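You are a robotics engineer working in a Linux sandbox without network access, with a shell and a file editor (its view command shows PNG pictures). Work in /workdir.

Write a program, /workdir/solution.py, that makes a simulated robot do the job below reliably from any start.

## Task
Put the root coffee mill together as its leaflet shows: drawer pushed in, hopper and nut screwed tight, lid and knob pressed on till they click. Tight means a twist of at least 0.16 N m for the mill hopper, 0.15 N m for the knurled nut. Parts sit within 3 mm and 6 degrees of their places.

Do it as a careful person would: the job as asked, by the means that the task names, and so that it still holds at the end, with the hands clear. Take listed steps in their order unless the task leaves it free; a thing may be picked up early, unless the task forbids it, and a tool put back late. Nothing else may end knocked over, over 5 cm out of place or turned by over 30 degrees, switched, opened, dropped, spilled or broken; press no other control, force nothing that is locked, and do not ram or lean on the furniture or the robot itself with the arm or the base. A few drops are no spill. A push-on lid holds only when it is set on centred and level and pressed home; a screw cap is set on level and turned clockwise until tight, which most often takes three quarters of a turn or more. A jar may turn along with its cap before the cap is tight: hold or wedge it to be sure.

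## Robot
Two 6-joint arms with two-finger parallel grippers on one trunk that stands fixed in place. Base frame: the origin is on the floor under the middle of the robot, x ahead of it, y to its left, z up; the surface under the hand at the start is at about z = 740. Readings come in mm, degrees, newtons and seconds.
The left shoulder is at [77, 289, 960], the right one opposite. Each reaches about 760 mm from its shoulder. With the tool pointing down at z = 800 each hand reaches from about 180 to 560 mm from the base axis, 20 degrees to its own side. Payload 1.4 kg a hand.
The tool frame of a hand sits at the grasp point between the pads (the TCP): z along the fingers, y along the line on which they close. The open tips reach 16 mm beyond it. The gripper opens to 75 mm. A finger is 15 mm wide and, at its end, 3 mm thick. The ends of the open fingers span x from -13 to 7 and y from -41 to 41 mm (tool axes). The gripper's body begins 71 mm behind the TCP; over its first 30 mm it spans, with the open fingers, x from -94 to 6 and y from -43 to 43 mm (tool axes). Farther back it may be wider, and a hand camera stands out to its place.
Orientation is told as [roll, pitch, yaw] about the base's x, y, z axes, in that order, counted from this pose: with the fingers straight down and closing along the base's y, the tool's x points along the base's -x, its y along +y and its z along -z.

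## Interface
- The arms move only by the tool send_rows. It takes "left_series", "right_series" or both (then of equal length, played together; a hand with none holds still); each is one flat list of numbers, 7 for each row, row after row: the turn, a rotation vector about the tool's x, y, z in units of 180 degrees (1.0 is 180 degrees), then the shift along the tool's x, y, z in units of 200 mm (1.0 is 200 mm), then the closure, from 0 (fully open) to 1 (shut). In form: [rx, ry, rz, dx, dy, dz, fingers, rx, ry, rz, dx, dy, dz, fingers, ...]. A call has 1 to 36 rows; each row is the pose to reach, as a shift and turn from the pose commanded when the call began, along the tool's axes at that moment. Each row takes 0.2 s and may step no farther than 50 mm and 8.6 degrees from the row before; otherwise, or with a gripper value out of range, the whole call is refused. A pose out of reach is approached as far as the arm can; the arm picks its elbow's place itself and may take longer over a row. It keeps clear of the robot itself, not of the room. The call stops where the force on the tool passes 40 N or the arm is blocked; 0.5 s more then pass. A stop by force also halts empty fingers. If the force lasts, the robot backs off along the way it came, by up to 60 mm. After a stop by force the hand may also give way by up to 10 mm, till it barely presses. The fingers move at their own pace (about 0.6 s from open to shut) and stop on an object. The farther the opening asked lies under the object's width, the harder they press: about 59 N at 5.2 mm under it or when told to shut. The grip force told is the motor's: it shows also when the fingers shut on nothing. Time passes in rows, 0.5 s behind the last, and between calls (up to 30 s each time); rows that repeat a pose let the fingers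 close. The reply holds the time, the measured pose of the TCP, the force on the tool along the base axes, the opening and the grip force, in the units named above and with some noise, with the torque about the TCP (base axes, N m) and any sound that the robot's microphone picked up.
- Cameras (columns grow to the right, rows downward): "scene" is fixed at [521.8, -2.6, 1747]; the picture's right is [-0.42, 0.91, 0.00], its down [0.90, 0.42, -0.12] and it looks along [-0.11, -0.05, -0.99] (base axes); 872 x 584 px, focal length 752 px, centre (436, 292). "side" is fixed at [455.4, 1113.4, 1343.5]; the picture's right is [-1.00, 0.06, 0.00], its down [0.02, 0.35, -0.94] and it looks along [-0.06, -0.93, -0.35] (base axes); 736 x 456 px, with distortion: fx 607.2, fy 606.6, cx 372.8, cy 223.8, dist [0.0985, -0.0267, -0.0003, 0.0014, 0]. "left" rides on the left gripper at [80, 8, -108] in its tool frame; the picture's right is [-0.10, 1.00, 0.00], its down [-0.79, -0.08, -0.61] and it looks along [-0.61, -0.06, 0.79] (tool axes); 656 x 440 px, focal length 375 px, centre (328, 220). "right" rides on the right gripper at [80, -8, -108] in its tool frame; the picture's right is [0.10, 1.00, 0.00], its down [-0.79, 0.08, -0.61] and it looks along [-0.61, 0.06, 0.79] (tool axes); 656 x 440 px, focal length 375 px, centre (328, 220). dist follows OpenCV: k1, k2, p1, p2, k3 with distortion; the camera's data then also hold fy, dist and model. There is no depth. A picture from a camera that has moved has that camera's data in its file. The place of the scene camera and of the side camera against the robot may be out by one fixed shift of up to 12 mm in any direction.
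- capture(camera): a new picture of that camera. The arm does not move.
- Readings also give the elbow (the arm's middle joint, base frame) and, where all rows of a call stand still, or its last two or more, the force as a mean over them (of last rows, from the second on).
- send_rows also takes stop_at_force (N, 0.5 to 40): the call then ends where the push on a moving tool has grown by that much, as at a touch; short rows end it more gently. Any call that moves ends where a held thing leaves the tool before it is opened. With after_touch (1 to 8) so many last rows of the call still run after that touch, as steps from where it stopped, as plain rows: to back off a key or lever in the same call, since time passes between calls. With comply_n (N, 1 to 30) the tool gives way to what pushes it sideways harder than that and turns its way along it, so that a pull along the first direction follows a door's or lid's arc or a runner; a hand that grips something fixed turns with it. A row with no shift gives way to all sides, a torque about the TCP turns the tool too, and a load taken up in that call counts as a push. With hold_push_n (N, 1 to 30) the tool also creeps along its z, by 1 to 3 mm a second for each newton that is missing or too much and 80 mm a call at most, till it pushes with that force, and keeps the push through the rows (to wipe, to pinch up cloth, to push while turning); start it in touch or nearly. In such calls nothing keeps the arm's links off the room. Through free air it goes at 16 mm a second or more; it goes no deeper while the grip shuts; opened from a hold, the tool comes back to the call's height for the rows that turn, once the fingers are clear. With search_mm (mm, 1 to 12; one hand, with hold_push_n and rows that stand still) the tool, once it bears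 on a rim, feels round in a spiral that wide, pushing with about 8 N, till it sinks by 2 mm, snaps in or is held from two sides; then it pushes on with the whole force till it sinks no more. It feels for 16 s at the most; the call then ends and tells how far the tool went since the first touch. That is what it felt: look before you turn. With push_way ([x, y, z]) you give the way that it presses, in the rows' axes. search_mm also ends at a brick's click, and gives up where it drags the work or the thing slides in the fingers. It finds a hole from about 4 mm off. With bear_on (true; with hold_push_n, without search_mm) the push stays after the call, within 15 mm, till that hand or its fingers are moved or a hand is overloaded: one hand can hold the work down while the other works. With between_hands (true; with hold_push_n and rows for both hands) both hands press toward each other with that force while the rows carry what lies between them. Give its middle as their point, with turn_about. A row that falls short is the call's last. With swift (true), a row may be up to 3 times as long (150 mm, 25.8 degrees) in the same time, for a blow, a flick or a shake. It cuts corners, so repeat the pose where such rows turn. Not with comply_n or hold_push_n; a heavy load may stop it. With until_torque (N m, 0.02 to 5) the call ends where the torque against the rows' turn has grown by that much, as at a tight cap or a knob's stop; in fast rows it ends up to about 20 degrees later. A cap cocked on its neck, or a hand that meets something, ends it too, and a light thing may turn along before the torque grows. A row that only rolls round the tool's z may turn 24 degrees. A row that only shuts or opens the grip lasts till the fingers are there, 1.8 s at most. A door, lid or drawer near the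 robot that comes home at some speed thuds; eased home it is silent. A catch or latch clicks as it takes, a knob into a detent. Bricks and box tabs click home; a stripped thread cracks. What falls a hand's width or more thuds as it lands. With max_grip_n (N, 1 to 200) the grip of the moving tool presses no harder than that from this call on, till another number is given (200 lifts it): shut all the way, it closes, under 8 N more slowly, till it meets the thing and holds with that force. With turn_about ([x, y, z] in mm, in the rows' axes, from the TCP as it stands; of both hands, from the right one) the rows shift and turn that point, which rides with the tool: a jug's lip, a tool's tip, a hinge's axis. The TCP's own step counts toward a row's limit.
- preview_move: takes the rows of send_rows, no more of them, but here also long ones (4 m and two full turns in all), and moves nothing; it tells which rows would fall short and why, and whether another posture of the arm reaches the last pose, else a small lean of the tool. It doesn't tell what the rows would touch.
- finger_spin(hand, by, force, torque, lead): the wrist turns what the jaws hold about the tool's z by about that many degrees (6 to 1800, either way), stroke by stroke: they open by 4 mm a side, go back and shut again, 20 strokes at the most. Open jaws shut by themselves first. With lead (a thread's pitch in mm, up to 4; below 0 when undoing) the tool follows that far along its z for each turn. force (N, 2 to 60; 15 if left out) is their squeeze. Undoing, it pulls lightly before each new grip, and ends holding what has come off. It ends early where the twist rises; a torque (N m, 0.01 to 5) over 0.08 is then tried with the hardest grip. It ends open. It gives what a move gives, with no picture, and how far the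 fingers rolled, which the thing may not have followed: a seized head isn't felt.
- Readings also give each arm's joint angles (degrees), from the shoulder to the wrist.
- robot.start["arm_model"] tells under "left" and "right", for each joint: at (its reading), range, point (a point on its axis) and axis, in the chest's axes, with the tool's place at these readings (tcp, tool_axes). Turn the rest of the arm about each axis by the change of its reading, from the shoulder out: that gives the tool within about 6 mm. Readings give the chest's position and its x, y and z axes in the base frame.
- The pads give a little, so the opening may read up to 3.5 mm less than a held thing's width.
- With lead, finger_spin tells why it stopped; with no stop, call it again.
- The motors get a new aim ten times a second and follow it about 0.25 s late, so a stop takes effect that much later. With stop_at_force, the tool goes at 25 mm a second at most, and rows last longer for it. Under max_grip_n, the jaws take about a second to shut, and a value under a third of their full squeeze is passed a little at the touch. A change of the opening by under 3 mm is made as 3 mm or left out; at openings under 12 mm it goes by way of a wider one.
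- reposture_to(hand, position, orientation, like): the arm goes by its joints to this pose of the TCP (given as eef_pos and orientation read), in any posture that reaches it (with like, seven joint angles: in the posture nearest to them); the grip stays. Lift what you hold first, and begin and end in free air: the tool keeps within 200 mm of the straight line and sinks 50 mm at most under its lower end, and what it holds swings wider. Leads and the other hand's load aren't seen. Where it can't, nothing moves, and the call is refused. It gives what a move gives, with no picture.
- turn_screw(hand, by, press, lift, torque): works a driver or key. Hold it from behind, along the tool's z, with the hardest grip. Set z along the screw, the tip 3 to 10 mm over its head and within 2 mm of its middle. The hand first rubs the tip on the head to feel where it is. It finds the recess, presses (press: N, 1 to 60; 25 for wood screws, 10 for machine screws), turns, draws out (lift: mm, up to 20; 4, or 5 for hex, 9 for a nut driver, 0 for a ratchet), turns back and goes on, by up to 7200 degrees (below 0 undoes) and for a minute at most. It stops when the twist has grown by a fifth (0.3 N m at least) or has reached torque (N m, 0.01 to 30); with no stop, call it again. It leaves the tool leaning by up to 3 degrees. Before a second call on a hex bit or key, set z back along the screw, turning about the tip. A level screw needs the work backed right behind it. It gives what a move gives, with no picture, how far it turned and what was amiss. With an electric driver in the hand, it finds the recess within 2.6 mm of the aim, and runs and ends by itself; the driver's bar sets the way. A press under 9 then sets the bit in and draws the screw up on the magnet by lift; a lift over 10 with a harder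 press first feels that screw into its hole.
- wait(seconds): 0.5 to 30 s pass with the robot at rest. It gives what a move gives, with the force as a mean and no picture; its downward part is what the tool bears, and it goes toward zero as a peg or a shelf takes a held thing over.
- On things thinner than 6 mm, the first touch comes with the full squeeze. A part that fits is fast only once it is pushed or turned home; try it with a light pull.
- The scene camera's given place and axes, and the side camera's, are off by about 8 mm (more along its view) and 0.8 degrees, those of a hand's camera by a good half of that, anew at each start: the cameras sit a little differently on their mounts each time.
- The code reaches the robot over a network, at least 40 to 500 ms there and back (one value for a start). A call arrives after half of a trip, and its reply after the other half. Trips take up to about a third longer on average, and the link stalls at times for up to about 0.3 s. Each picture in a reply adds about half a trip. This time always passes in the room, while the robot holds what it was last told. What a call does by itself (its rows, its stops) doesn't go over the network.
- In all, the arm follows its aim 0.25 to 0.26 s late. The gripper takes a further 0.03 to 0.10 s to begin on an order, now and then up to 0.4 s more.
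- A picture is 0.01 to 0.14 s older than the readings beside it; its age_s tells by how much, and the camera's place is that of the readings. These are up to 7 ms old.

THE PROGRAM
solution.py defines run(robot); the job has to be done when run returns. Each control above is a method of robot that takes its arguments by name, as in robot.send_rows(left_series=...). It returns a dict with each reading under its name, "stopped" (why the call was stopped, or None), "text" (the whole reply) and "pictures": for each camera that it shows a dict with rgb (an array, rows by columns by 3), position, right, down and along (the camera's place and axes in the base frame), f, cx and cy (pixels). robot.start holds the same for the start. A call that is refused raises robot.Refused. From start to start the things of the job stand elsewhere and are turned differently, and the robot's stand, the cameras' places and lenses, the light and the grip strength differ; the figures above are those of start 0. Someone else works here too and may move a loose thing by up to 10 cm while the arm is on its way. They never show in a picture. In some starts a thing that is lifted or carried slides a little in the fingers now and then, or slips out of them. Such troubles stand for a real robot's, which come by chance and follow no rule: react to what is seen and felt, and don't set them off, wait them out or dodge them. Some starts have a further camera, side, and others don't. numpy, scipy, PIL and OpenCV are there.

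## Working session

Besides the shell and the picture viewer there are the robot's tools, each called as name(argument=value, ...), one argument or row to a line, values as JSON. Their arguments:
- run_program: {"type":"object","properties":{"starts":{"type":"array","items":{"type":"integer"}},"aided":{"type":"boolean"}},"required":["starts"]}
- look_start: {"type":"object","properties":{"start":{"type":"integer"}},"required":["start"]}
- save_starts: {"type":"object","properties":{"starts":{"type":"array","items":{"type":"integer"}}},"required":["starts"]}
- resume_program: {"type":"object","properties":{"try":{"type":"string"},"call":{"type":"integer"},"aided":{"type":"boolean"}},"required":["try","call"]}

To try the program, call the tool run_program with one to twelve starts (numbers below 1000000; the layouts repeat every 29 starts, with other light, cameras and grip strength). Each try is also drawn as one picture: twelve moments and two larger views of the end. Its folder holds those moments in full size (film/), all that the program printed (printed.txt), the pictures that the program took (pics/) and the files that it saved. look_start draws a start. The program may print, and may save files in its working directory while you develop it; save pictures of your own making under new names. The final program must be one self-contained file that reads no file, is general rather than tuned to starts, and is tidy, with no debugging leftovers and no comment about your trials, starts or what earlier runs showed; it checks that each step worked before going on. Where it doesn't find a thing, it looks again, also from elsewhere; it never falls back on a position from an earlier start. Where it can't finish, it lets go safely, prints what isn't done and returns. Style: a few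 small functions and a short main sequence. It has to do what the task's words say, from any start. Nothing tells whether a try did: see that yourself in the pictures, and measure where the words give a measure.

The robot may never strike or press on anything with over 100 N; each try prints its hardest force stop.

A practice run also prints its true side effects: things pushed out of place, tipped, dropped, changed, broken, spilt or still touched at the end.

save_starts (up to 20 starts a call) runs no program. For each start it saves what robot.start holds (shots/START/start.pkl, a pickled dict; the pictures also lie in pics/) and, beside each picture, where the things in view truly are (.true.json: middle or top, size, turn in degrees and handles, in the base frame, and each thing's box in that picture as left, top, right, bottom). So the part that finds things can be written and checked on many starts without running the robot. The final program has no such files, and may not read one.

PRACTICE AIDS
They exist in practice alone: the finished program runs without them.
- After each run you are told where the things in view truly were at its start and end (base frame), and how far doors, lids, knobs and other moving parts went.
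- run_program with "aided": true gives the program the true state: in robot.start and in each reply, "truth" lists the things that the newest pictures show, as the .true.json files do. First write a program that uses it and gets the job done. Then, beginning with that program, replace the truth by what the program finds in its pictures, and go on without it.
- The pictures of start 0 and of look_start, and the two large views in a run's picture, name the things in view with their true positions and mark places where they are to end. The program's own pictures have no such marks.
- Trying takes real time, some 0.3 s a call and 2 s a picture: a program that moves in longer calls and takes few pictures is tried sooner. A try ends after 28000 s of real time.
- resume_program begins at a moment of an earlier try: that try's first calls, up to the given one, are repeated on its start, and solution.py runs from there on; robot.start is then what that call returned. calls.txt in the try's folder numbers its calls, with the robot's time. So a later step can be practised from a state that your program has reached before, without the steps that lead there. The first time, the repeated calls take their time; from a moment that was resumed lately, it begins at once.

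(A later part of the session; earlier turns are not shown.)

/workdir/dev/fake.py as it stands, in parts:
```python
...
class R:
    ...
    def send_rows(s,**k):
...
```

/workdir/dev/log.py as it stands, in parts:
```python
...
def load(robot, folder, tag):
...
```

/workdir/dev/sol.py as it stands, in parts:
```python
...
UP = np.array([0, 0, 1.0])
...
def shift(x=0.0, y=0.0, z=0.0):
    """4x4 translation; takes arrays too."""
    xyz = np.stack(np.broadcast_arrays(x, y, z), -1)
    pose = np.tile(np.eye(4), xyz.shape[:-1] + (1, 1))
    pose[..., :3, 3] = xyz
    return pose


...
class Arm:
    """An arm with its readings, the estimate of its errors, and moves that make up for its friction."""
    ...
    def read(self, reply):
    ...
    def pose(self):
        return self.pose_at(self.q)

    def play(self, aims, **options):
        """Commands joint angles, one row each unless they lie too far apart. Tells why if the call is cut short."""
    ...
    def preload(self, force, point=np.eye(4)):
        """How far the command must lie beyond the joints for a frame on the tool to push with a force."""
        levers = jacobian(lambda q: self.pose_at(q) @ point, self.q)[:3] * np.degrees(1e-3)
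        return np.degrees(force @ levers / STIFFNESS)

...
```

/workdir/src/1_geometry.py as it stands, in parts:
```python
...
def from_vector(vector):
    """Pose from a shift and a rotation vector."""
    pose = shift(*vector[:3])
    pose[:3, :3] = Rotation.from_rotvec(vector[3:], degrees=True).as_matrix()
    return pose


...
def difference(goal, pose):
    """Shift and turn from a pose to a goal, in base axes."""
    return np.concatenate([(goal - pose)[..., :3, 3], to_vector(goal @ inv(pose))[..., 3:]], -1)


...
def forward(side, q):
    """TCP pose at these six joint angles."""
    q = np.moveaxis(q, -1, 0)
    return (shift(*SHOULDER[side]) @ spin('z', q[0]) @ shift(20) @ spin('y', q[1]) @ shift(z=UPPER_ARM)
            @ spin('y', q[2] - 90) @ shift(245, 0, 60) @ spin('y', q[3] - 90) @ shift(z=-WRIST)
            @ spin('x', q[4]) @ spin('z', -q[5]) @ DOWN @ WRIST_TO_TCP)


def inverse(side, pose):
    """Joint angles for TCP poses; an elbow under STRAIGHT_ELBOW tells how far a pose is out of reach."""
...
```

```bash
cd /workdir/dev; cat > /tmp/t.py <<'E'
import sys; sys.path.insert(0,'/workdir/dev'); import rd
L=rd.load('/workdir/runs/032_start7',False)
for n in (99,250,383,384,385,439):
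    print(n,L[n][0],{k:v for k,v in L[n][1].items() if 'series' not in k}); print(L[n][2]['text'][:900].replace('\n',' | ')); print()
E
python3 /tmp/t.py; grep -n "EVENT" ../runs/032_start7/dbg.txt | cut -c1-260 | tail -22
```

```text
99 send_rows {}
t: 311.3 | left_eef_pos: [120.8, 524.7, 1058.5] | left_orientation: [-0.1, -15.0, 75.1] | left_contact_force: [-0.1, -0.3, 0.4] | left_ft_torque: [-0.02, -0.01, -0.02] | left_finger_gap: 29.9 | left_grip_force: 0.0 | left_joint angles: [-74.9, -9.8, 0.0, 94.7, 80.2, 89.9, 0.1] | left_elbow: [53.0, 276.1, 1220.1] | right_eef_pos: [543.6, -2.8, 779.4] | right_orientation: [0.4, -33.8, 14.5] | right_contact_force: [1.3, 0.5, -0.6] | right_ft_torque: [-0.01, 0.01, 0.01] | right_finger_gap: 0.0 | right_grip_force: 38.8 | right_joint angles: [33.3, 57.2, 0.0, 69.5, 20.8, 99.9, 15.8] | right_elbow: [262.1, -167.0, 1102.9] | right joints allow a turn about the tool's z of: [100.0, -130.0] | chest position: [0.1, -0.1, 960.1] | chest axes: [[1.0, 0.0, 0.0], [0.0, 1.0, 0.0], [0.0, 0.0, 1.0]] | stopped in row 9 (right hand): the held thing left the tool; the commanded pose is now the measured one

250 send_rows {'until_torque': 0.2}
t: 782.1 | left_eef_pos: [122.7, 523.1, 1073.6] | left_orientation: [1.3, -17.9, 74.9] | left_contact_force: [-0.3, -0.2, -1.3] | left_ft_torque: [-0.02, 0.02, 0.06] | left_finger_gap: 72.2 | left_grip_force: 0.0 | left_joint angles: [-73.4, -11.6, 0.0, 92.7, 81.0, 91.7, 1.5] | left_elbow: [51.1, 268.1, 1219.0] | right_eef_pos: [563.2, -120.1, 857.7] | right_orientation: [5.2, -35.9, 57.4] | right_contact_force: [-4.7, -0.2, 0.4] | right_ft_torque: [0.14, -0.02, -0.14] | right_finger_gap: 57.4 | right_grip_force: 20.6 | right_joint angles: [14.0, 49.1, 0.0, 65.6, 41.2, 62.2, -39.0] | right_elbow: [273.0, -247.0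, 1133.0] | right joints allow a turn about the tool's z of: [160.0, -70.0] | chest position: [0.1, -0.1, 960.1] | chest axes: [[1.0, 0.0, 0.0], [0.0, 1.0, 0.0], [0.0, 0.0, 1.0]] | stopped in row 4 (right hand): the torque grew by the amount asked; the commanded pose is now the measured one

383 send_rows {}
t: 1060.6 | left_eef_pos: [122.6, 523.1, 1073.5] | left_orientation: [1.3, -17.9, 74.9] | left_contact_force: [0.3, 0.4, 0.3] | left_ft_torque: [0.02, 0.01, 0.01] | left_finger_gap: 72.2 | left_grip_force: 0.1 | left_joint angles: [-73.4, -11.6, 0.0, 92.7, 81.0, 91.7, 1.5] | left_elbow: [51.1, 268.1, 1219.0] | right_eef_pos: [557.2, -121.8, 882.3] | right_orientation: [1.0, -24.8, 13.9] | right_contact_force: [1.5, 0.8, 21.9] | right_ft_torque: [-0.03, -0.37, 0.0] | right_finger_gap: 24.2 | right_grip_force: 51.4 | right_joint angles: [19.8, 47.9, 0.0, 60.0, 47.3, 91.5, 5.4] | right_elbow: [262.9, -226.9, 1137.1] | right joints allow a turn about the tool's z of: [110.0, -120.0] | chest position: [-0.3, 0.0, 960.1] | chest axes: [[1.0, 0.0, 0.0004], [0.0, 1.0, -0.0001], [-0.0004, 0.0001, 1.0]]

384 send_rows {}
t: 1062.6 | left_eef_pos: [122.6, 523.1, 1073.5] | left_orientation: [1.3, -17.9, 74.9] | left_contact_force: [-0.4, 0.3, -0.4] | left_ft_torque: [0.03, -0.01, 0.01] | left_finger_gap: 72.2 | left_grip_force: 0.0 | left_joint angles: [-73.4, -11.6, 0.0, 92.7, 81.0, 91.7, 1.5] | left_elbow: [51.1, 268.1, 1219.0] | right_eef_pos: [562.9, -118.6, 886.8] | right_orientation: [1.3, -26.2, 13.7] | right_contact_force: [3.8, 1.4, 3.5] | right_ft_torque: [-0.07, -0.01, -0.02] | right_finger_gap: 24.2 | right_grip_force: 50.7 | right_joint angles: [19.8, 47.9, 0.0, 59.3, 46.5, 91.4, 5.5] | right_elbow: [262.9, -226.9, 1137.1] | right joints allow a turn about the tool's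 z of: [110.0, -120.0] | chest position: [-0.0, -0.1, 960.1] | chest axes: [[1.0, 0.0, 0.0001], [0.0, 1.0, 0.0], [-0.0001, 0.0, 1.0]] | stops so far: 1 | stopped in row 4 (right hand): the arm was blocked; the commanded pose is now the measured one

385 send_rows {}
t: 1065.2 | left_eef_pos: [122.6, 523.1, 1073.5] | left_orientation: [1.3, -17.9, 74.9] | left_contact_force: [-0.3, 1.3, -0.7] | left_ft_torque: [0.03, 0.0, 0.01] | left_finger_gap: 72.2 | left_grip_force: 0.0 | left_joint angles: [-73.4, -11.6, 0.0, 92.7, 81.0, 91.7, 1.5] | left_elbow: [51.1, 268.1, 1219.0] | right_eef_pos: [563.0, -118.3, 887.5] | right_orientation: [1.3, -26.4, 13.8] | right_contact_force: [1.1, 0.4, 1.9] | right_ft_torque: [-0.03, -0.03, 0.0] | right_finger_gap: 24.2 | right_grip_force: 51.1 | right_joint angles: [19.8, 47.8, 0.0, 59.5, 46.4, 91.4, 5.4] | right_elbow: [262.9, -226.9, 1137.1] | right joints allow a turn about the tool's z of: [110.0, -120.0] | chest position: [-0.0, -0.1, 960.1] | chest axes: [[1.0, 0.0, 0.0001], [0.0, 1.0, 0.0], [-0.0001, 0.0, 1.0]] | stops so far: 1

439 send_rows {}
t: 1215.4 | left_eef_pos: [122.6, 523.0, 1073.5] | left_orientation: [1.3, -17.9, 74.9] | left_contact_force: [0.0, -0.4, -0.3] | left_ft_torque: [0.0, -0.01, 0.0] | left_finger_gap: 72.2 | left_grip_force: 0.0 | left_joint angles: [-73.4, -11.6, 0.0, 92.7, 81.0, 91.7, 1.4] | left_elbow: [51.1, 268.1, 1219.0] | right_eef_pos: [560.1, -119.9, 889.6] | right_orientation: [1.1, -26.6, 13.4] | right_contact_force: [3.3, 2.2, 4.2] | right_ft_torque: [-0.11, -0.06, -0.02] | right_finger_gap: 24.2 | right_grip_force: 50.7 | right_joint angles: [19.9, 46.5, 0.0, 61.3, 45.6, 91.9, 5.8] | right_elbow: [259.0, -228.0, 1141.9] | right joints allow a turn about the tool's z of: [110.0, -120.0] | chest position: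 [-0.0, -0.1, 960.1] | chest axes: [[1.0, 0.0, 0.0001], [0.0, 1.0, 0.0], [-0.0001, 0.0, 1.0]] | stops so far: 2 | stopped in row 4 (right hand): the arm was blocked; the commanded pose is now the measured one

203:[126] EVENT {'stopped': 'stopped in row 6 (right hand): the held thing left the tool; the commanded pose is now the measured one'}
385:[220] EVENT {'stopped': 'stopped in row 9 (left hand): the torque grew by the amount asked; the commanded pose is now the measured one'}
416:[250] EVENT {'stopped': 'stopped in row 4 (right hand): the torque grew by the amount asked; the commanded pose is now the measured one'}
447:[282] EVENT {'stopped': 'stopped in row 3 (right hand): the torque grew by the amount asked; the commanded pose is now the measured one'}
500:[336] EVENT {'stopped': 'stopped in row 19 (right hand): the torque grew by the amount asked; the commanded pose is now the measured on'}
575:[384] EVENT {'stopped': 'stopped in row 4 (right hand): the arm was blocked; the commanded pose is now the measured one'}
691:[439] EVENT {'stopped': 'stopped in row 4 (right hand): the arm was blocked; the commanded pose is now the measured one'}
846:[497] EVENT {'stopped': 'stopped in row 4 (right hand): the arm was blocked; the commanded pose is now the measured one'}
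945:[540] EVENT {'stopped': 'stopped in row 17 (right hand): the arm was blocked; the commanded pose is now the measured one'}
950:[543] EVENT {'stopped': 'stopped in row 18 (right hand): the force on the tool passed its limit at 70 N (the readings are from after th'}
1305:[662] EVENT {'heard': 'snap'}
1327:[675] EVENT {'stopped': 'stopped in row 22 (right hand): the arm was blocked (hand on something outside); the commanded pose is now the'}
1345:[691] EVENT {'reach': "rm can: row 10 (row 10: the arm can't take that pose from this posture; short by 11.0 mm and 0.0 degrees)\nright joints allow a tur"}
1356:[703] EVENT {'reach': "rm can: row 13 (row 13: the arm is stretched; short by 11.0 mm and 0.0 degrees)\nright joints allow a turn about the tool's z of: ["}
1359:[706] EVENT {'reach': "rm can: row 4 (row 4: the arm is stretched; short by 13.0 mm and 1.0 degrees)\nright joints allow a turn about the tool's z of: [0."}
1362:[709] EVENT {'reach': "rm can: row 3 (row 3: the arm is stretched; short by 20.0 mm and 3.0 degrees)\nright joints allow a turn about the tool's z of: [0."}
1365:[712] EVENT {'reach': "rm can: row 2 (row 2: the arm is stretched; short by 24.0 mm and 4.0 degrees)\nright joints allow a turn about the tool's z of: [0."}
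1380:[726] EVENT {'reach': 'rm can: row 16 (row 16: joint 4 at its end (1 is at the shoulder); short by 34.0 mm and 6.0 degrees)\nright joints allow a turn abo'}
1383:[728] EVENT {'reach': 'rm can: row 3 (row 3: joint 4 at its end (1 is at the shoulder); short by 32.0 mm and 5.0 degrees)\nright joints allow a turn about'}
1388:[732] EVENT {'reach': 'rm can: row 5 (row 5: joint 4 at its end (1 is at the shoulder); short by 34.0 mm and 5.0 degrees)\nright joints allow a turn about'}
1393:[736] EVENT {'reach': 'rm can: row 6 (row 6: joint 4 at its end (1 is at the shoulder); short by 5.0 mm and 1.0 degrees)\nright joints allow a turn about '}
1398:[740] EVENT {'reach': 'rm can: row 9 (row 9: joint 4 at its end (1 is at the shoulder); short by 13.0 mm and 2.0 degrees)\nright joints allow a turn about'}
```

```bash
cd /workdir/dev; cat > cmd.py <<'E'
"""cmd.py RUN side a b : command (tracked from rows; reset to measured at stops) minus measured joints"""
import sys; sys.path.insert(0,'/workdir/dev'); import rd, glob, numpy as np
exec(open('/workdir/src/1_geometry.py').read())
def qof(r,side):
    sign = 1 if side == 'right' else -1
    return np.delete(r[side + '_joint angles'], 2) * (sign, 1, 1, 1, -sign, sign) + (0, 0, 0, 0, 90 * sign, 0)
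def track(L,side):
    C=forward(side,qof(L[0][2],side)); out={}
    for n,(name,kw,o) in enumerate(L):
        if name!='send_rows': continue
        rows=kw.get(side+'_series')
        if rows is None: continue
        r=np.array(rows).reshape(-1,7); C0=C
        C=C@from_vector(np.r_[r[-1,3:6]*200,r[-1,:3]*180]); q=qof(o,side); want=C
        if o['stopped']: C=forward(side,q)
        out[n]=(inverse(side,want),q,o['stopped'],len(r),difference(want,forward(side,q)),o[side+'_contact_force'])
    return out
if __name__=='__main__':
    L=rd.load(sorted(glob.glob(f'/workdir/runs/{sys.argv[1]}*'))[0],False); np.set_printoptions(precision=1)
    for n,(c,q,s,k,d,f) in track(L,sys.argv[2]).items():
        if int(sys.argv[3])<=n<=int(sys.argv[4]): print(n,k,c-q,'|',d,f,(s or '')[28:60])
E
mv cmd.py track.py; python3 track.py 032_start7 right 90 105; echo; python3 track.py 032_start7 right 245 256;echo; python3 track.py 032_start7 right 334 412
```

```text
90 2 [-0.  -0.6  0.1 -0.3  0.1 -0. ] | [ 1.9  1.1  5.2  0.5 -0.6  0. ] [-4.0, -2.5, -1.4] 
91 18 [-0.  -0.5  0.  -0.4  0.1  0.1] | [ 2.6  1.5  5.1  0.6 -0.7 -0.1] [0.5, 0.0, -0.3] 
93 16 [-0.  -0.3 -0.4  0.2 -0.   0. ] | [ 2.6  1.4  5.3  0.3 -0.5 -0.1] [-2.0, -1.3, 0.7] 
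95 14 [-0.  -0.3 -0.1 -0.  -0.   0. ] | [ 1.8  0.9  3.7  0.3 -0.4 -0.1] [1.3, 1.7, 0.1] 
96 14 [ 0.1 -0.4  0.2 -0.2 -0.   0.2] | [ 0.3  1.2  2.8  0.3 -0.3 -0.1] [2.0, 1.4, 0.1] 
97 14 [-0.  -0.3 -0.1 -0.1 -0.   0.1] | [ 1.8  1.   3.4  0.3 -0.4 -0.1] [-0.3, 0.4, 0.0] 
98 2 [-0.  -0.4 -0.  -0.1 -0.   0.1] | [ 1.6  0.8  3.8  0.3 -0.4 -0.1] [-1.7, -1.1, 0.7] 
99 18 [ 0.1 -0.4 -0.6  0.4 -0.1  0. ] | [ 2.5  2.5  7.2  0.3 -0.6  0. ] [1.3, 0.5, -0.6] ): the held thing left the tool;
100 2 [ 0.   0.  -0.   0.  -0.   0.1] | [-0.   0.1  0.   0.1  0.  -0.1] [0.6, 0.4, 0.1] 
101 10 [ 0.   0.  -0.8  0.4 -0.   0. ] | [ 2.5  1.6  3.9  0.2 -0.3  0. ] [-1.8, -2.1, -1.2] 
102 18 [ 0.1 -0.2 -0.5  0.4 -0.  -0. ] | [ 1.1  1.5  4.5  0.2 -0.3  0.1] [-0.1, 0.4, -1.1] 
103 36 [-0.3  0.2  0.5  0.8  0.7 -0.6] | [-0.6  4.4 -3.   1.5 -0.2  0.5] [1.4, 1.3, 1.5] 
104 11 [ 0.1  0.5 -0.2  0.2 -0.   0.1] | [ 0.7 -0.5 -1.   0.5  0.1 -0. ] [-0.1, 2.5, -1.6] 

245 23 [ 0.2  0.5 -2.   1.3 -0.3  1.5] | [ 2.8  3.4  4.9  0.6 -0.7 -1.1] [-5.7, -3.9, -0.1] 
246 2 [ 0.2  0.6 -2.2  1.4 -0.3  0.9] | [ 2.9  3.2  5.   0.3 -0.6 -0.6] [-2.0, -0.7, -0.2] 
247 29 [ 0.1 -0.1 -0.7  0.1  0.6  0. ] | [ 1.8  3.2  5.4  0.8 -0.6  0.3] [5.5, 0.5, 0.3] 
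249 2 [ 0.1 -0.1 -0.6 -0.1  0.5  0. ] | [ 2.3  3.   4.9  0.7 -0.7  0.2] [2.0, -0.5, -0.5] 
250 23 [ 11.9   4.5 -10.    9.8 -56.2  89.9] | [  1.8  10.8   3.5  -6.3   0.5 -90.6] [-4.7, -0.2, 0.4] ): the torque grew by the amount
251 2 [ 0.1 -0.  -0.  -0.4  0.   1.1] | [ 0.5  1.7  0.5  0.4  0.2 -0.8] [-6.2, -1.0, -1.4] 
252 10 [ 0.  -0.2 -0.1 -0.6 -0.4  1.3] | [ 2.7  0.2  2.7  0.2 -0.3 -1.2] [1.2, 0.3, 0.9] 
253 15 [-0.  -1.1  1.1 -1.4 -0.3  1.5] | [ 2.1  0.   5.   0.2 -0.6 -1.3] [4.3, 0.0, -0.1] 
255 2 [-0.  -1.1  1.1 -1.5 -0.3  1.5] | [ 2.5  0.1  5.   0.2 -0.7 -1.3] [1.3, 0.3, 0.8] 
256 1 [ 0.1  0.2  2.4 -1.  -2.2  3. ] | [ -7.4  -5.9 -15.3  -2.1   2.8  -3. ] [8.2, 0.6, 4.7] 

334 14 [-0.1 -0.8  1.3 -1.7 -0.5  1.7] | [ 2.  -1.3  1.7  0.  -0.3 -1.6] [-2.3, -0.1, 0.2] 
335 2 [-0.1 -0.9  1.5 -2.  -0.5  1.8] | [ 2.4 -1.1  1.8  0.1 -0.4 -1.7] [-7.3, -1.5, -0.1] 
336 23 [  1.8   8.4 -16.8  18.1 -10.8  23.5] | [  3.1   0.3   2.1  -1.   -0.4 -22.1] [4.9, 1.7, 1.7] d): the torque grew by the amoun
337 2 [ 0.1  0.  -0.   0.  -0.1  0.4] | [-0.2  0.9  0.   0.1 -0.1 -0.3] [3.2, 1.5, 0.6] 
338 10 [ 0.   0.  -0.6  0.5 -0.6  0.8] | [ 1.6 -0.6  3.  -0.  -0.4 -1. ] [4.4, 2.5, 1.0] 
339 26 [-0.1 -0.7  0.4 -0.7 -0.1  1.1] | [ 1.9 -0.2  4.8  0.3 -0.4 -1. ] [6.5, 1.0, 0.5] 
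341 2 [ 0.  -0.7  0.5 -0.9 -0.2  1.1] | [ 2.   0.5  4.4  0.2 -0.5 -0.9] [2.9, 0.3, -0.1] 
342 1 [ 0.2  0.3  2.  -0.4 -2.3  3.5] | [ -9.   -5.5 -14.7  -2.2   3.4  -3.3] [10.3, 1.4, 7.1] 
343 3 [ 0.  -1.1  1.1 -1.1 -0.4  1.2] | [ 0.6 -0.5  4.1 -0.  -0.3 -1.1] [-3.7, 0.3, -0.3] 
344 2 [ 0.1 -1.1  1.1 -1.1 -0.4  1.2] | [ 0.3  0.4  4.1 -0.  -0.3 -1. ] [-4.3, -0.3, -1.2] 
345 18 [-0.  -1.3  0.9 -1.2 -0.2  1.4] | [ 2.   0.3  7.4  0.4 -0.7 -1.2] [3.6, 0.3, 0.0] 
347 28 [ 0.4 -0.5  0.5 -0.1  0.1  1.6] | [-1.6  3.5  0.8 -0.  -0.1 -1.2] [-1.7, -1.1, -0.3] 
349 2 [ 0.4 -0.5  0.5 -0.1  0.1  1.6] | [-1.6  3.5  0.8 -0.  -0.1 -1.2] [-1.9, -0.4, -0.4] 
350 19 [ 1.2 -0.8  0.6 -0.2 -0.9  2. ] | [-1.   5.1  1.8  0.  -0.4 -1. ] [0.4, -0.1, -0.9] 
352 16 [ 1.1 -0.5  0.3 -0.2 -1.   1.9] | [ 0.3  4.2  1.6 -0.1 -0.4 -1.1] [0.1, 0.5, 0.7] 
354 14 [ 0.9 -0.7  0.4 -0.1 -0.8  1.8] | [-0.2  3.7  2.1  0.  -0.4 -1. ] [-0.1, 0.6, -0.5] 
355 2 [ 0.9 -0.7  0.4 -0.1 -0.9  1.8] | [-0.2  3.4  2.1 -0.1 -0.4 -1.1] [0.9, -0.2, 0.6] 
356 17 [ 0.9 -0.8  0.6 -0.1 -0.7  1.7] | [-1.7  3.7  1.8  0.1 -0.3 -1. ] [0.2, -0.1, -2.0] 
358 28 [-0.1  0.7 -1.4  0.8 -0.5  0.9] | [ 1.5 -1.5  0.4 -0.1  0.  -1.2] [1.6, 0.1, -0.2] 
361 15 [-0.1 -0.1 -1.5  0.5 -0.4  1. ] | [ 3.7 -0.4  8.8  0.5 -1.1 -1.2] [5.3, 2.6, 0.8] 
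363 15 [ 0.  -0.2 -1.3  0.4 -0.6  1. ] | [ 3.   0.6  8.5  0.3 -1.1 -1.2] [-3.0, -1.4, -2.0] 
365 14 [-0.  -0.3 -0.8  0.1 -0.5  1. ] | [ 2.5 -0.   7.   0.3 -1.  -1.1] [2.0, 0.8, 0.0] 
367 18 [ 0.1 -0.2 -1.   0.2 -0.4  1. ] | [ 2.5  1.6  7.4  0.4 -1.  -1. ] [-0.4, -1.1, -1.6] 
369 16 [ 0.  -0.1 -1.   0.3 -0.5  1. ] | [ 2.9  0.6  6.7  0.3 -0.9 -1.1] [6.6, 1.5, 2.0] 
371 17 [ 0.1 -0.3 -0.4 -0.1 -0.5  1. ] | [ 2.2  1.1  5.2  0.3 -0.9 -1. ] [4.9, 1.9, 1.2] 
373 16 [ 0.1 -0.  -1.4  0.4 -0.6  1. ] | [ 3.7  1.4  7.4  0.3 -1.  -1.1] [-0.8, 0.4, -1.6] 
375 23 [ 0.1  0.3 -0.7  0.1 -0.8  0.9] | [ 2.6 -0.2  0.9 -0.2 -0.4 -1.1] [2.4, 1.6, 1.2] 
377 3 [-0.1 -0.4 -0.4 -0.  -0.6  0.9] | [ 2.8 -1.4  5.6  0.2 -0.8 -1.2] [4.4, 2.3, 0.8] 
378 4 [-0.2  1.1  0.6  1.9 -0.4  1.1] | [-10.6  -6.  -14.9  -1.2   3.4  -1.4] [4.6, 2.4, 3.9] 
379 4 [-0.2  2.5  1.5  3.7 -0.2  1.1] | [-24.3 -10.5 -33.4  -2.4   7.4  -1.3] [5.2, 2.6, 7.9] 
380 4 [-0.2  4.   2.6  5.5 -0.   1.3] | [-39.4 -15.5 -51.5  -3.7  11.5  -1.4] [2.3, 1.3, 10.5] 
381 4 [-0.3  5.6  3.4  7.3  0.1  1.3] | [-53.8 -20.4 -67.3  -5.   15.4  -1.5] [4.5, 2.8, 16.8] 
382 4 [-0.3  7.1  3.8  9.2  0.4  1.4] | [-68.3 -24.9 -80.2  -6.1  19.2  -1.6] [2.5, 1.8, 19.6] 
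383 4 [-0.3  8.6  4.7 10.8  0.5  1.5] | [-83.  -30.  -92.6  -7.3  22.9  -1.7] [1.5, 0.8, 21.9] 
384 4 [-0.4 10.   6.4 13.3  0.5  1.4] | [-105.1  -38.  -109.7   -9.2   28.2   -1.7] [3.8, 1.4, 3.5] ): the arm was blocked; the comm
385 10 [ 0.   0.1 -0.2  0.1 -0.   0.1] | [ 0.3  0.2  0.1  0.   0.  -0.1] [1.1, 0.4, 1.9] 
386 21 [ 0.  -1.2 -0.8 -0.9  0.1  0.1] | [ 6.2  2.8 15.7  1.1 -2.6 -0.1] [0.3, -0.1, -1.1] 
387 29 [ 0.5  1.5 -0.3 -3.2  0.6  1.2] | [11.4  5.2 -2.2  1.  -2.  -0.2] [-1.8, 0.6, 0.7] 
388 18 [ 0.9  1.7 -0.9 -2.8  1.2  1.4] | [12.3  8.9 -2.1  1.6 -1.9  0.2] [-1.4, -1.8, 5.1] 
389 3 [ 0.4  1.1  0.  -3.2  0.7  0.9] | [ 9.3  4.8 -1.4  1.  -2.1 -0. ] [1.6, -0.1, 1.7] 
390 2 [ 0.4  1.1 -0.1 -3.2  0.8  0.9] | [10.1  5.  -1.   1.  -2.3  0. ] [1.9, -1.1, 0.6] 
391 17 [ 0.5  0.7 -0.3 -2.7  0.7  0.9] | [11.   5.2  0.8  1.  -2.3 -0. ] [3.0, -0.7, -0.2] 
392 34 [-1.6 -0.9  3.3 -2.4  2.7 -0.8] | [  0.    0.6 -10.6   0.8  -2.1   0.1] [0.3, 0.0, 0.7] 
395 36 [ 0.2 -1.   0.2 -2.3  0.9 -0.1] | [10.8  1.8  1.2  0.4 -3.2  0.2] [4.8, -1.5, -2.0] 
396 1 [ 0.4 -0.  -0.6 -1.7  1.5  0.4] | [11.9  4.7 -0.   1.1 -2.5 -0.1] [1.5, 0.2, -0.9] 
398 23 [ 0.4 -0.2 -0.8 -1.4  0.9  0.2] | [11.5  5.   1.5  0.9 -2.4  0.1] [1.1, -0.9, -0.6] 
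400 18 [ 0.2 -0.2 -0.8 -1.5  0.9  0.3] | [11.8  3.6  1.7  0.8 -2.5 -0.1] [0.6, -0.1, -0.8] 
402 2 [ 0.2 -0.2 -0.8 -1.5  0.9  0.3] | [11.8  3.6  1.7  0.8 -2.5 -0.1] [2.1, 0.0, -1.7] 
403 19 [ 0.4  1.  -0.8 -2.6  0.8  1. ] | [13.3  4.6  1.1  1.  -2.3 -0.1] [-1.0, 0.3, 0.0] 
405 17 [ 0.6  1.  -0.8 -2.7  0.8  1.1] | [14.1  5.9  1.2  1.1 -2.5 -0. ] [-0.6, -0.5, -1.3] 
407 14 [ 0.6  1.1 -0.9 -2.6  0.7  1.2] | [13.7  5.4  0.7  1.  -2.3 -0.2] [-2.0, -0.1, 1.0] 
408 2 [ 0.6  1.1 -0.8 -2.6  0.7  1.2] | [12.9  5.4  0.4  1.  -2.2 -0.2] [-2.8, 0.7, 0.2] 
409 17 [ 0.6  1.  -0.8 -3.   0.8  1. ] | [15.3  5.9  1.8  1.1 -2.8  0.1] [2.0, -0.4, 0.0] 
411 29 [-0.1 -0.1 -0.9  0.3 -0.   0.2] | [ 2.   0.1  6.   0.3 -0.7 -0.3] [3.5, 0.8, 1.9] 
```

```bash
cd /workdir/dev; grep -l "blocked" ../runs/*/dbg.txt | tr '\n' ' '; cat > /tmp/t.py <<'E'
import sys; sys.path.insert(0,'/workdir/dev'); import rd, glob, numpy as np, track
np.set_printoptions(precision=1)
for p in sorted(glob.glob('/workdir/runs/0*')):
    try: L=rd.load(p,False)
    except Exception as e: continue
    for side in ('left','right'):
        try: T=track.track(L,side)
        except Exception as e: continue
        ks=sorted(T)
        for i,n in enumerate(ks):
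            c,q,s,k,d,f=T[n]
            heard=L[n][2].get('heard')
            if (s and 'blocked' in s and k<8) or (heard and ('snap' in str(heard) or 'click' in str(heard))):
                print(p[14:],side[0],n,k,c-q,'|',round(np.linalg.norm(d[:3])),round(np.linalg.norm(d[3:])),'F before',T[ks[i-1]][5],(s or '')[28:60],heard)
E
python3 /tmp/t.py
```

```text
../runs/017_start0/dbg.txt ../runs/026_start0/dbg.txt ../runs/026_start1/dbg.txt ../runs/026_start4/dbg.txt ../runs/026_start6/dbg.txt ../runs/032_start7/dbg.txt 025_start4 l 249 4 [23.9 -8.6 28.1 -0.9 -1.8  3.5] | 224 27 F before [2.4, -0.1, 15.2]  snap
026_start0 r 240 4 [-0.1  6.3  3.4  1.9 -0.   0.6] | 71 12 F before [-3.9, -1.3, 12.0]  snap
026_start0 r 616 4 [0.2 6.4 5.  8.1 0.5 1.7] | 98 20 F before [0.4, -0.4, 19.7]  snap
026_start0 r 646 4 [ 0.  10.5  7.7  3.8  0.6  1.3] | 119 22 F before [1.6, -0.4, 32.1] ): the arm was blocked; the comm None
026_start0 r 676 4 [ 0.  12.5  7.1  3.2  0.1 -0. ] | 127 23 F before [-0.6, -0.4, 32.7] ): the arm was blocked; the comm None
026_start0 r 707 4 [ 0.  11.1  6.9  3.2  0.2 -0. ] | 117 21 F before [0.0, -0.2, 33.1] ): the arm was blocked; the comm None
026_start1 l 307 4 [ 0.   6.9  3.9 10.5  0.   0.9] | 116 21 F before [-1.9, 1.5, 13.3]  snap
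026_start1 l 863 4 [-0.1  4.7  4.9  7.6 -1.7  1.1] | 98 17 F before [-1.7, 2.0, 9.0]  snap
026_start1 l 892 4 [-0.1  6.7  5.8 13.2 -1.6  1.2] | 140 26 F before [1.2, -1.3, 15.0] : the arm was blocked; the comma None
026_start1 l 920 4 [ 0.1  7.   4.3 12.9 -0.9 -0. ] | 130 24 F before [0.2, -0.2, 13.0] : the arm was blocked; the comma None
026_start1 l 947 4 [-0.   7.   4.  12.7 -0.6 -0. ] | 128 24 F before [0.0, 0.4, 14.3] : the arm was blocked; the comma None
026_start1 l 974 4 [ 0.   8.9  5.4 14.9 -0.9  0.1] | 157 29 F before [2.8, -1.2, 18.8] : the arm was blocked; the comma None
026_start4 l 271 4 [ 0.   6.5  3.9  4.8 -0.9  2.6] | 87 15 F before [-2.4, 0.3, 13.5]  snap
026_start4 l 632 4 [-0.3  5.   4.2  6.4 -0.4  1.9] | 86 16 F before [1.6, -0.4, 11.1]  snap
026_start4 l 663 4 [-0.6 12.2  8.8 14.7  0.7  2.2] | 185 36 F before [3.6, -2.0, 27.5] : the arm was blocked; the comma None
026_start4 l 693 4 [-0.4 12.4  6.9 16.   0.4  0.4] | 178 35 F before [5.2, -1.2, 29.4] : the arm was blocked; the comma None
026_start4 l 724 4 [-0.3 11.   5.9 14.8  0.3  0.2] | 159 32 F before [4.5, -1.8, 24.8] : the arm was blocked; the comma None
026_start4 l 756 4 [-0.2 12.2  7.3 16.   0.1  0.3] | 178 35 F before [4.6, -2.4, 28.6] : the arm was blocked; the comma None
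026_start6 r 257 4 [ 0.1  8.1  4.7  2.8 -0.   2.4] | 95 16 F before [-2.9, -1.5, 21.4]  snap
026_start6 r 590 4 [0.4 3.9 3.7 8.9 0.2 1.4] | 83 17 F before [1.1, 0.6, 10.8]  snap
026_start6 r 618 4 [ 0.6  9.1  8.9 21.2  1.1  1.5] | 187 39 F before [3.3, 0.4, 26.1] ): the arm was blocked; the comm None
026_start6 r 645 4 [-0.1  7.2  6.6 19.   0.7  0.1] | 156 33 F before [3.0, 1.7, 23.0] ): the arm was blocked; the comm None
026_start6 r 672 4 [-0.1  7.1  6.8 18.8  0.6  0.1] | 156 33 F before [1.9, 1.6, 23.0] ): the arm was blocked; the comm None
032_start7 r 384 4 [-0.4 10.   6.4 13.3  0.5  1.4] | 157 30 F before [1.5, 0.8, 21.9] ): the arm was blocked; the comm None
032_start7 r 439 4 [-0.3  9.4  5.3 14.2  0.9  0.5] | 148 29 F before [4.5, 2.5, 22.1] ): the arm was blocked; the comm None
032_start7 r 497 4 [-0.3  6.1  4.3 12.   0.7  0.4] | 115 22 F before [0.2, 0.8, 12.3] ): the arm was blocked; the comm None
032_start7 r 662 4 [ 0.5 10.   4.8 11.1  0.5 -0. ] | 139 26 F before [-3.3, -3.5, 20.2]  snap
```

```bash
cd /workdir; cat dev/build.sh; cat > /tmp/x.py <<'E'

np.set_printoptions(precision=1, suppress=True, linewidth=170)
def run(robot):
    a = Arm(robot, 'right'); a.closure = 1.0
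    P = shift(z=20)
    def say(tag):
        print(tag, a.pose[:3, 3], 'lag', a.command - a.q, 'F', a.reply['right_contact_force'], a.reply['stopped'], a.reply.get('heard'), a.reply['t'])
    def ramp(f0, f1, rows, **o):
        rest = REST[0]
        r = a.play(np.linspace(rest + a.preload(-f0 * UP, P), rest + a.preload(-f1 * UP, P), rows + 1)[1:], **o); say(f'ramp {f0} {f1} {rows}'); return r
    REST = [a.command]
    say('start')
    def back():
        a.play(np.linspace(a.command, a.q, 8)[1:]); say('back'); REST[0] = a.command
    # one long ramp
    ramp(0, 36, 18); back()
    # single rows
    for f in range(0, 40, 2):
        if ramp(f, f + 2, 1): break
    back()
    for f in range(0, 40, 4):
        if ramp(f, f + 4, 4): break
    back()
    for push in (20, 30):
        r = robot.send_rows(right_series=[0, 0, 0, 0, 0, 0, 1.0] * 25, hold_push_n=push, push_way=(a.pose[:3, :3].T @ -UP).tolist()); a.read(r); say(f'hold {push}')
        print(r['text'].split('chest axes')[1][60:])
E
dev/build.sh /tmp/x.py
```

```text
#!/bin/bash
# usage: build.sh [extra files appended]
cd /workdir; cat src/[1-9]*.py > dev/sol.py; cp dev/sol.py solution.py
for f in "$@"; do cat $f >> solution.py; done
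python3 -c "import ast;ast.parse(open('/workdir/solution.py').read())"
```

resume_program(
  try="032_start7",
  call=377,
)

```text
start 7: the program ran to its end; ended at 1097 s after 27 calls; force stops 0; side effects: mill lid is still touched; picture: runs/033_start7/film.png
truly, at the start (base frame, mm): mill drawer middle [427.0, -162.0, 758.0], turned -10.0 degrees; burr spindle middle [474.0, -268.0, 794.0], turned -166.0 degrees; ring burr middle [543.0, 6.0, 748.0], turned -86.0 degrees; spacer ring middle [672.0, -116.0, 744.0], turned -37.0 degrees; mill crank middle [518.0, 131.0, 753.0], turned -25.0 degrees; mill hopper middle [654.0, 17.0, 765.0], turned -94.0 degrees; hopper lid middle [363.0, -300.0, 749.0], turned -169.0 degrees; knurled nut middle [284.0, -32.0, 748.0], turned -166.0 degrees; crank knob middle [439.0, 67.0, 754.0], turned 171.0 degrees; roof peg middle [252.0, -380.0, 760.0], turned -135.0 degrees; spindle block middle [474.0, -268.0, 748.0], turned -166.0 degrees; peg block middle [235.0, -397.0, 751.0], turned -135.0 degrees; roof peg middle [218.0, -414.0, 760.0], turned -135.0 degrees; leaf drying tray middle [136.0, -305.0, 751.0], turned -135.0 degrees; vent cowl middle [277.0, -475.0, 755.0], turned -135.0 degrees; coffee mill leaflet middle [676.0, -308.0, 873.0], turned -138.0 degrees
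truly, at the end (base frame, mm): mill drawer middle [551.0, -97.0, 770.0], turned -135.0 degrees; burr spindle middle [564.0, -111.0, 856.0], turned -150.0 degrees; ring burr middle [564.0, -111.0, 828.0], turned -65.0 degrees; spacer ring middle [672.0, -116.0, 744.0], turned -37.0 degrees; mill crank middle [518.0, 131.0, 753.0], turned -25.0 degrees; mill hopper middle [564.0, -111.0, 845.0], turned 32.0 degrees; hopper lid middle [564.0, -111.0, 874.0], turned -151.0 degrees; knurled nut middle [284.0, -32.0, 748.0], turned -166.0 degrees; crank knob middle [439.0, 67.0, 754.0], turned 171.0 degrees; spindle block middle [472.0, -268.0, 748.0], turned -166.0 degrees; coffee mill leaflet middle [676.0, -308.0, 873.0], turned -138.0 degrees; wrapped soap middle [804.0, 179.0, 749.0], turned -50.0 degrees; roof peg middle [252.0, -380.0, 760.0], turned -135.0 degrees; root coffee carton middle [698.0, 278.0, 750.0], turned -38.0 degrees
truly, parts that move: yellow mailer right inner wall turns from 90 (shut) to 0 (open) degrees: 0 at the start, 0 to 0 on the way, 0 at the end; yellow mailer right wall top turns from 90 (shut) to 0 (open) degrees: 0 at the start, 0 to 0 on the way, 0 at the end
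 -118.8  884.5] lag [-0.1  4.8  2.1  5.3  0.1  0. ] F [-2.0, -0.6, 13.0] None None 1063.2
ramp 12 14 1 [ 560.3 -119.4  883.9] lag [-0.   5.6  2.4  6.1  0.1  0. ] F [2.8, 1.0, 16.6] None None 1064.1
ramp 14 16 1 [ 559.4 -119.4  883.6] lag [-0.1  6.3  2.8  6.8  0.2  0. ] F [1.8, 0.5, 18.2] None None 1065.0
ramp 16 18 1 [ 558.2 -120.5  882. ] lag [-0.   7.2  2.6  7.8  0.3  0. ] F [0.5, -0.3, 21.1] None None 1065.9
ramp 18 20 1 [ 557.4 -120.5  881.6] lag [-0.1  8.   3.   8.4  0.3  0. ] F [-1.2, -0.8, 20.7] None None 1066.8
ramp 20 22 1 [ 556.8 -120.8  881. ] lag [-0.   8.7  3.3  9.1  0.3  0. ] F [0.5, 0.6, 22.8] None None 1067.7
ramp 22 24 1 [ 556.3 -121.1  877.5] lag [-0.   9.   3.8  9.7  0.3  0. ] F [-3.6, -1.2, 22.7] None None 1068.7
ramp 24 26 1 [ 555.6 -121.5  875.5] lag [-0.   9.5  4.2 10.2  0.3  0. ] F [-0.5, -0.9, 25.0] None None 1069.6
ramp 26 28 1 [ 562.5 -118.2  885.5] lag [0. 0. 0. 0. 0. 0.] F [2.7, 1.6, 3.2] stopped in row 1 (right hand): the arm was blocked; the commanded pose is now the measured one None 1070.9
back [ 562.7 -118.   885.8] lag [-0.   0.   0.   0.   0.1 -0. ] F [1.3, 1.3, 2.6] None None 1072.9
ramp 0 4 4 [ 562.2 -118.4  885.3] lag [-0.   1.5  1.   1.6  0.1  0.1] F [-1.5, 0.1, 4.7] None None 1074.4
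ramp 4 8 4 [ 561.8 -118.8  884.8] lag [-0.   3.2  1.5  3.7  0.1  0.1] F [4.1, 2.3, 10.9] None None 1075.9
ramp 8 12 4 [ 560.8 -119.6  884.3] lag [0.  4.8 2.1 5.4 0.2 0. ] F [-1.3, 0.5, 14.3] None None 1077.4
ramp 12 16 4 [ 559.1 -119.4  883.5] lag [-0.1  6.4  2.6  7.   0.3  0. ] F [0.8, -0.2, 18.9] None None 1078.8
ramp 16 20 4 [ 557.7 -121.1  881.5] lag [0.1 7.8 3.3 8.5 0.3 0. ] F [-2.4, -0.2, 20.8] None None 1080.3
ramp 20 24 4 [ 556.1 -121.3  878.2] lag [-0.   9.1  4.   9.8  0.4  0. ] F [-0.2, 0.6, 24.2] None None 1081.8
ramp 24 28 4 [ 562.6 -118.2  885.3] lag [0. 0. 0. 0. 0. 0.] F [2.4, 1.5, 3.3] stopped in row 4 (right hand): the arm was blocked; the commanded pose is now the measured one None 1083.6
back [ 562.7 -118.2  885.8] lag [ 0.   0.1 -0.   0.   0.   0. ] F [2.2, 1.4, 2.4] None None 1085.6
hold 20 [ 562.3 -118.3  882.8] lag [-0.   2.9 -6.4  6.2  0.1 -0. ] F [-5.1, -1.3, 20.7] None None 1091.3

stops so far: 3
hold 30 [ 563.6 -117.7  881.9] lag [ -0.1   4.5 -10.1  10.3   0.2  -0.1] F [-2.9, -0.1, 2.5] stopped in row 24 (right hand): the arm was blocked; the commanded pose is now the measured one None 1096.7
, 1.0]]
stops so far: 4
stopped in row 24 (right hand): the arm was blocked; the commanded pose is now the measured one
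```

```bash
cd /workdir; head -12 runs/033_start7/printed.txt; sed -n '/\[660\]/,/\[664\]/p' runs/032_start7/dbg.txt | cut -c1-150; grep -n "PRESS" runs/032_start7/dbg.txt | tail -8
```

```text
start [ 563.9 -118.6  888.1] lag [0. 0. 0. 0. 0. 0.] F [4.3, 2.3, 0.9] None None 1051.8
ramp 0 36 18 [ 562.4 -118.6  885.4] lag [0. 0. 0. 0. 0. 0.] F [2.9, 2.1, 3.3] stopped in row 18 (right hand): the arm was blocked; the commanded pose is now the measured one snap 1056.0
back [ 562.9 -118.2  886.3] lag [-0.   0.1  0.   0.1 -0.  -0. ] F [2.8, 1.3, 3.0] None None 1058.1
ramp 0 2 1 [ 562.9 -118.8  886.1] lag [ 0.   0.8  0.5  0.9 -0.   0.1] F [-0.8, 0.4, 3.9] None None 1059.0
ramp 2 4 1 [ 562.1 -118.4  885.7] lag [-0.1  1.6  0.7  1.8  0.1  0.1] F [5.3, 1.7, 8.2] None None 1059.8
ramp 4 6 1 [ 561.8 -118.6  885.5] lag [-0.1  2.4  1.1  2.6  0.1  0.1] F [4.5, 2.3, 9.9] None None 1060.7
ramp 6 8 1 [ 561.8 -119.2  885. ] lag [0.  3.3 1.2 3.8 0.1 0.1] F [5.3, 3.1, 11.6] None None 1061.5
ramp 8 10 1 [ 561.5 -118.9  884.7] lag [-0.   4.1  1.6  4.7  0.1  0.1] F [1.1, 1.2, 10.8] None None 1062.4
ramp 10 12 1 [ 560.6 -118.8  884.5] lag [-0.1  4.8  2.1  5.3  0.1  0. ] F [-2.0, -0.6, 13.0] None None 1063.2
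ramp 12 14 1 [ 560.3 -119.4  883.9] lag [-0.   5.6  2.4  6.1  0.1  0. ] F [2.8, 1.0, 16.6] None None 1064.1
ramp 14 16 1 [ 559.4 -119.4  883.6] lag [-0.1  6.3  2.8  6.8  0.2  0. ] F [1.8, 0.5, 18.2] None None 1065.0
ramp 16 18 1 [ 558.2 -120.5  882. ] lag [-0.   7.2  2.6  7.8  0.3  0. ] F [0.5, -0.3, 21.1] None None 1065.9
[660]    PRESS [  3.5   3.9 123. ] [-0.7  1.3] yaw -119.4 F [-1.8, -2.9, 17.4]
[661]    PRESS [  4.1   5.4 121.2] [-1.   1.7] yaw -119.2 F [-3.3, -3.5, 20.2]
[662] EVENT {'heard': 'snap'}
[662]    PRESS [  4.9   8.  114.7] [-1.6  2.9] yaw -119.2 F [-2.6, -3.2, 24.0]
[663]    PRESS [ -0.4   0.7 124.9] [-1.1  0.5] yaw -119.7 F [9.1, 2.5, 2.2]
[663] t=1914 leave lid
[666]   follow r 8 miss [ 2.7 -1.5  2.9] 
[666] t=1921 check lid
[667]   fit mill s=0.49 n=263 d=[ 1.  -1.1  0.2  0.1 -0.  -0.2]
[667]   fit lid s=0.68 n=319 d=[ 0.2  1.   0.6  1.1 -0.4  0.1]
[667]    SEEN lid [ -0.2   0.4 125.4] [-0.2 -0. ] yaw -119.7
[667] t=1921 STEP set_on spacer
[667] CARRY spacer right pitch 53 53 cost 30.9 tip 2 ('aside', array([ 459.7, -142.7]), 0)
[668]   follow r 23 miss [ 0.5 10.1 -9.2] 
[669]   fit mill s=0.57 n=675 d=[-1.2 -0.6 -1.  -0.1 -0.   0.3]
[669]   fit spacer s=0.64 n=145 d=[ 0.5  0.5 -0.  -0.   0.   0. ]
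[669]   fit spacer s=0.64 n=145 d=[ 0.3  0.2 -0.2 -0.   0.   0. ]
[669] t=1928 take
[671]   follow r 28 miss [24.6 20.8 27.3] 
[672]   fit mill s=0.64 n=102 d=[ 4.  -4.  -1.5  0.1 -0.4 -0.7]
[672]   fit spacer s=0.77 n=109 d=[ 2.   9.2  1.4  0.2 -0.2  0.2]
[673]   follow r 9 miss [12.3 19.4 47.3] 
[674]   fit mill s=0.79 n=116 d=[-4.4  1.3 -1.1  0.   0.5  0.6]
[674]   fit spacer s=0.75 n=89 d=[-1.  -7.3  0.2 -0.  -0.1 -0.1]
[675] EVENT {'stopped': 'stopped in row 22 (right hand): the arm was blocked (hand on something outside); the commanded pose is now the'}
[675] TROUBLE the right arm did not arrive: stopped in row 22 (right hand): the arm was blocked (hand on something outside); the commanded pose is now
[675] t=1949 recover
[678]   follow r 4 miss [-1.7 -8.3 -8.5] 
[678] t=1957 survey
[680]   follow r 84 miss [ -42.1    1.6 -158.3] 
[681]    DOUBTFUL set()
[681] CARRY spacer right pitch 53 53 cost 30.8 tip 2 ('aside', array([483.7,  25.3]), 0)
[682]   follow r 85 miss [  0.3 -40.2 217.3] 
[683]   fit mill s=0.00 n=0 d=[0. 0. 0. 0. 0. 0.]
[683] t=1979 survey
[684]   follow r 78 miss [  14.4    5.1 -107.7] 
[685]    DOUBTFUL set()
[685]    INSPECT spacer False
[686]   follow r 19 miss [-12.3 -35.3 -16.1] 
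[689]   follow r 89 miss [ -5.4  79.5 233.2] 
[690]   fit mill s=0.00 n=0 d=[0. 0. 0. 0. 0. 0.]
[690]    EXAM spacer False [ 682.5 -106.3  744.5] -> [ 682.5 -106.3  744.5] tilt 0
[691] EVENT {'reach': "rm can: row 10 (row 10: the arm can't take that pose from this posture; short by 11.0 mm and 0.0 degrees)\nright joints allow a
[691] TROUBLE the right arm did not arrive: out of reach
[691] t=2007 recover
[694]   follow r 12 miss [-0.3 -9.3  7.4] 
[694] t=2016 survey
[696]   follow r 83 miss [  49.1    3.1 -119.5] 
[697]    DOUBTFUL {'spacer'}
[698]   follow r 29 miss [ -8.6 -45.8 -26.7] 
[701]   follow r 93 miss [-35.6 105.9 259.2] 
[702]   fit mill s=0.00 n=0 d=[0. 0. 0. 0. 0. 0.]
[702]    EXAM spacer False [ 682.  -106.   744.5] -> [ 682.  -106.   744.5] tilt 0
[703] EVENT {'reach': "rm can: row 13 (row 13: the arm is stretched; short by 11.0 mm and 0.0 degrees)\nright joints allow a turn about the tool's z o
[703] TROUBLE the right arm did not arrive: out of reach
[703] t=2046 recover
[706] EVENT {'reach': "rm can: row 4 (row 4: the arm is stretched; short by 13.0 mm and 1.0 degrees)\nright joints allow a turn about the tool's z of:
[706] TROUBLE the right arm did not arrive: out of reach
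[706] t=2052 recover
[709] EVENT {'reach': "rm can: row 3 (row 3: the arm is stretched; short by 20.0 mm and 3.0 degrees)\nright joints allow a turn about the tool's z of:
[709] TROUBLE the right arm did not arrive: out of reach
[709] t=2057 recover
[712] EVENT {'reach': "rm can: row 2 (row 2: the arm is stretched; short by 24.0 mm and 4.0 degrees)\nright joints allow a turn about the tool's z of:
[712] TROUBLE the right arm did not arrive: out of reach
[712] t=2062 recover
[715]   follow r 11 miss [ 6.1 -7.6 15.2] 
[715] t=2071 survey
[717]   follow r 83 miss [  84.2   17.5 -119.3] 
[718]    DOUBTFUL {'spacer'}
[719]   follow r 40 miss [  2.8 -45.9 -50.7] 
[722]   follow r 94 miss [-79.   89.3 290.9] 
[723]   fit mill s=0.00 n=0 d=[0. 0. 0. 0. 0. 0.]
[723]    EXAM spacer False [ 682.8 -106.4  744.5] -> [ 682.8 -106.4  744.5] tilt 0
[723] TROUBLE the right hand cannot look there
[723] t=2098 recover
[725]   follow r 15 miss [ -9.2  -1.  -12.6] 
[725] t=2104 survey
[726] EVENT {'reach': 'rm can: row 16 (row 16: joint 4 at its end (1 is at the shoulder); short by 34.0 mm and 6.0 degrees)\nright joints allow a turn
[726] TROUBLE the right arm did not arrive: out of reach
[726] t=2107 STEP let_go hands
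[728] EVENT {'reach': 'rm can: row 3 (row 3: joint 4 at its end (1 is at the shoulder); short by 32.0 mm and 5.0 degrees)\nright joints allow a turn a
[728] TROUBLE the right arm did not arrive: out of reach
[728] t=2112 recover
[731]   follow r 4 miss [-10.   -5.8  -1.5] 
[731] t=2120 survey
[732] EVENT {'reach': 'rm can: row 5 (row 5: joint 4 at its end (1 is at the shoulder); short by 34.0 mm and 5.0 degrees)\nright joints allow a turn a
[732] TROUBLE the right arm did not arrive: out of reach
[732] t=2122 recover
[735]   follow r 13 miss [-17.7  -3.4 -23.1] 
[735] t=2130 survey
[736] EVENT {'reach': 'rm can: row 6 (row 6: joint 4 at its end (1 is at the shoulder); short by 5.0 mm and 1.0 degrees)\nright joints allow a turn ab
[736] TROUBLE the right arm did not arrive: out of reach
[736] t=2132 recover
[739]   follow r 26 miss [-33.9   2.2 -75.5] 
[739] t=2141 survey
[740] EVENT {'reach': 'rm can: row 9 (row 9: joint 4 at its end (1 is at the shoulder); short by 13.0 mm and 2.0 degrees)\nright joints allow a turn a
[740] TROUBLE the right arm did not arrive: out of reach
[740] t=2144 recover
[743]   follow r 12 miss [-22.8   2.1 -58.8] 
[743] t=2152 survey
[744]    DOUBTFUL {'spacer'}
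[744] t=2152 END cpu 314 wall 1997
1299:[656]    PRESS [  1.2  -0.1 126.2] [-0.2 -0.1] yaw -119.8 F [-7.3, -3.1, 0.3]
1300:[657]    PRESS [  1.7   0.8 125.3] [-0.3  0.1] yaw -119.9 F [-5.3, -2.5, 5.1]
1301:[658]    PRESS [  2.2   1.7 124.9] [-0.3  0.4] yaw -119.7 F [-1.6, -1.6, 8.8]
1302:[659]    PRESS [  3.    3.1 123.9] [-0.5  0.9] yaw -119.7 F [-0.1, -1.1, 13.1]
1303:[660]    PRESS [  3.5   3.9 123. ] [-0.7  1.3] yaw -119.4 F [-1.8, -2.9, 17.4]
1304:[661]    PRESS [  4.1   5.4 121.2] [-1.   1.7] yaw -119.2 F [-3.3, -3.5, 20.2]
1306:[662]    PRESS [  4.9   8.  114.7] [-1.6  2.9] yaw -119.2 F [-2.6, -3.2, 24.0]
1307:[663]    PRESS [ -0.4   0.7 124.9] [-1.1  0.5] yaw -119.7 F [9.1, 2.5, 2.2]
```

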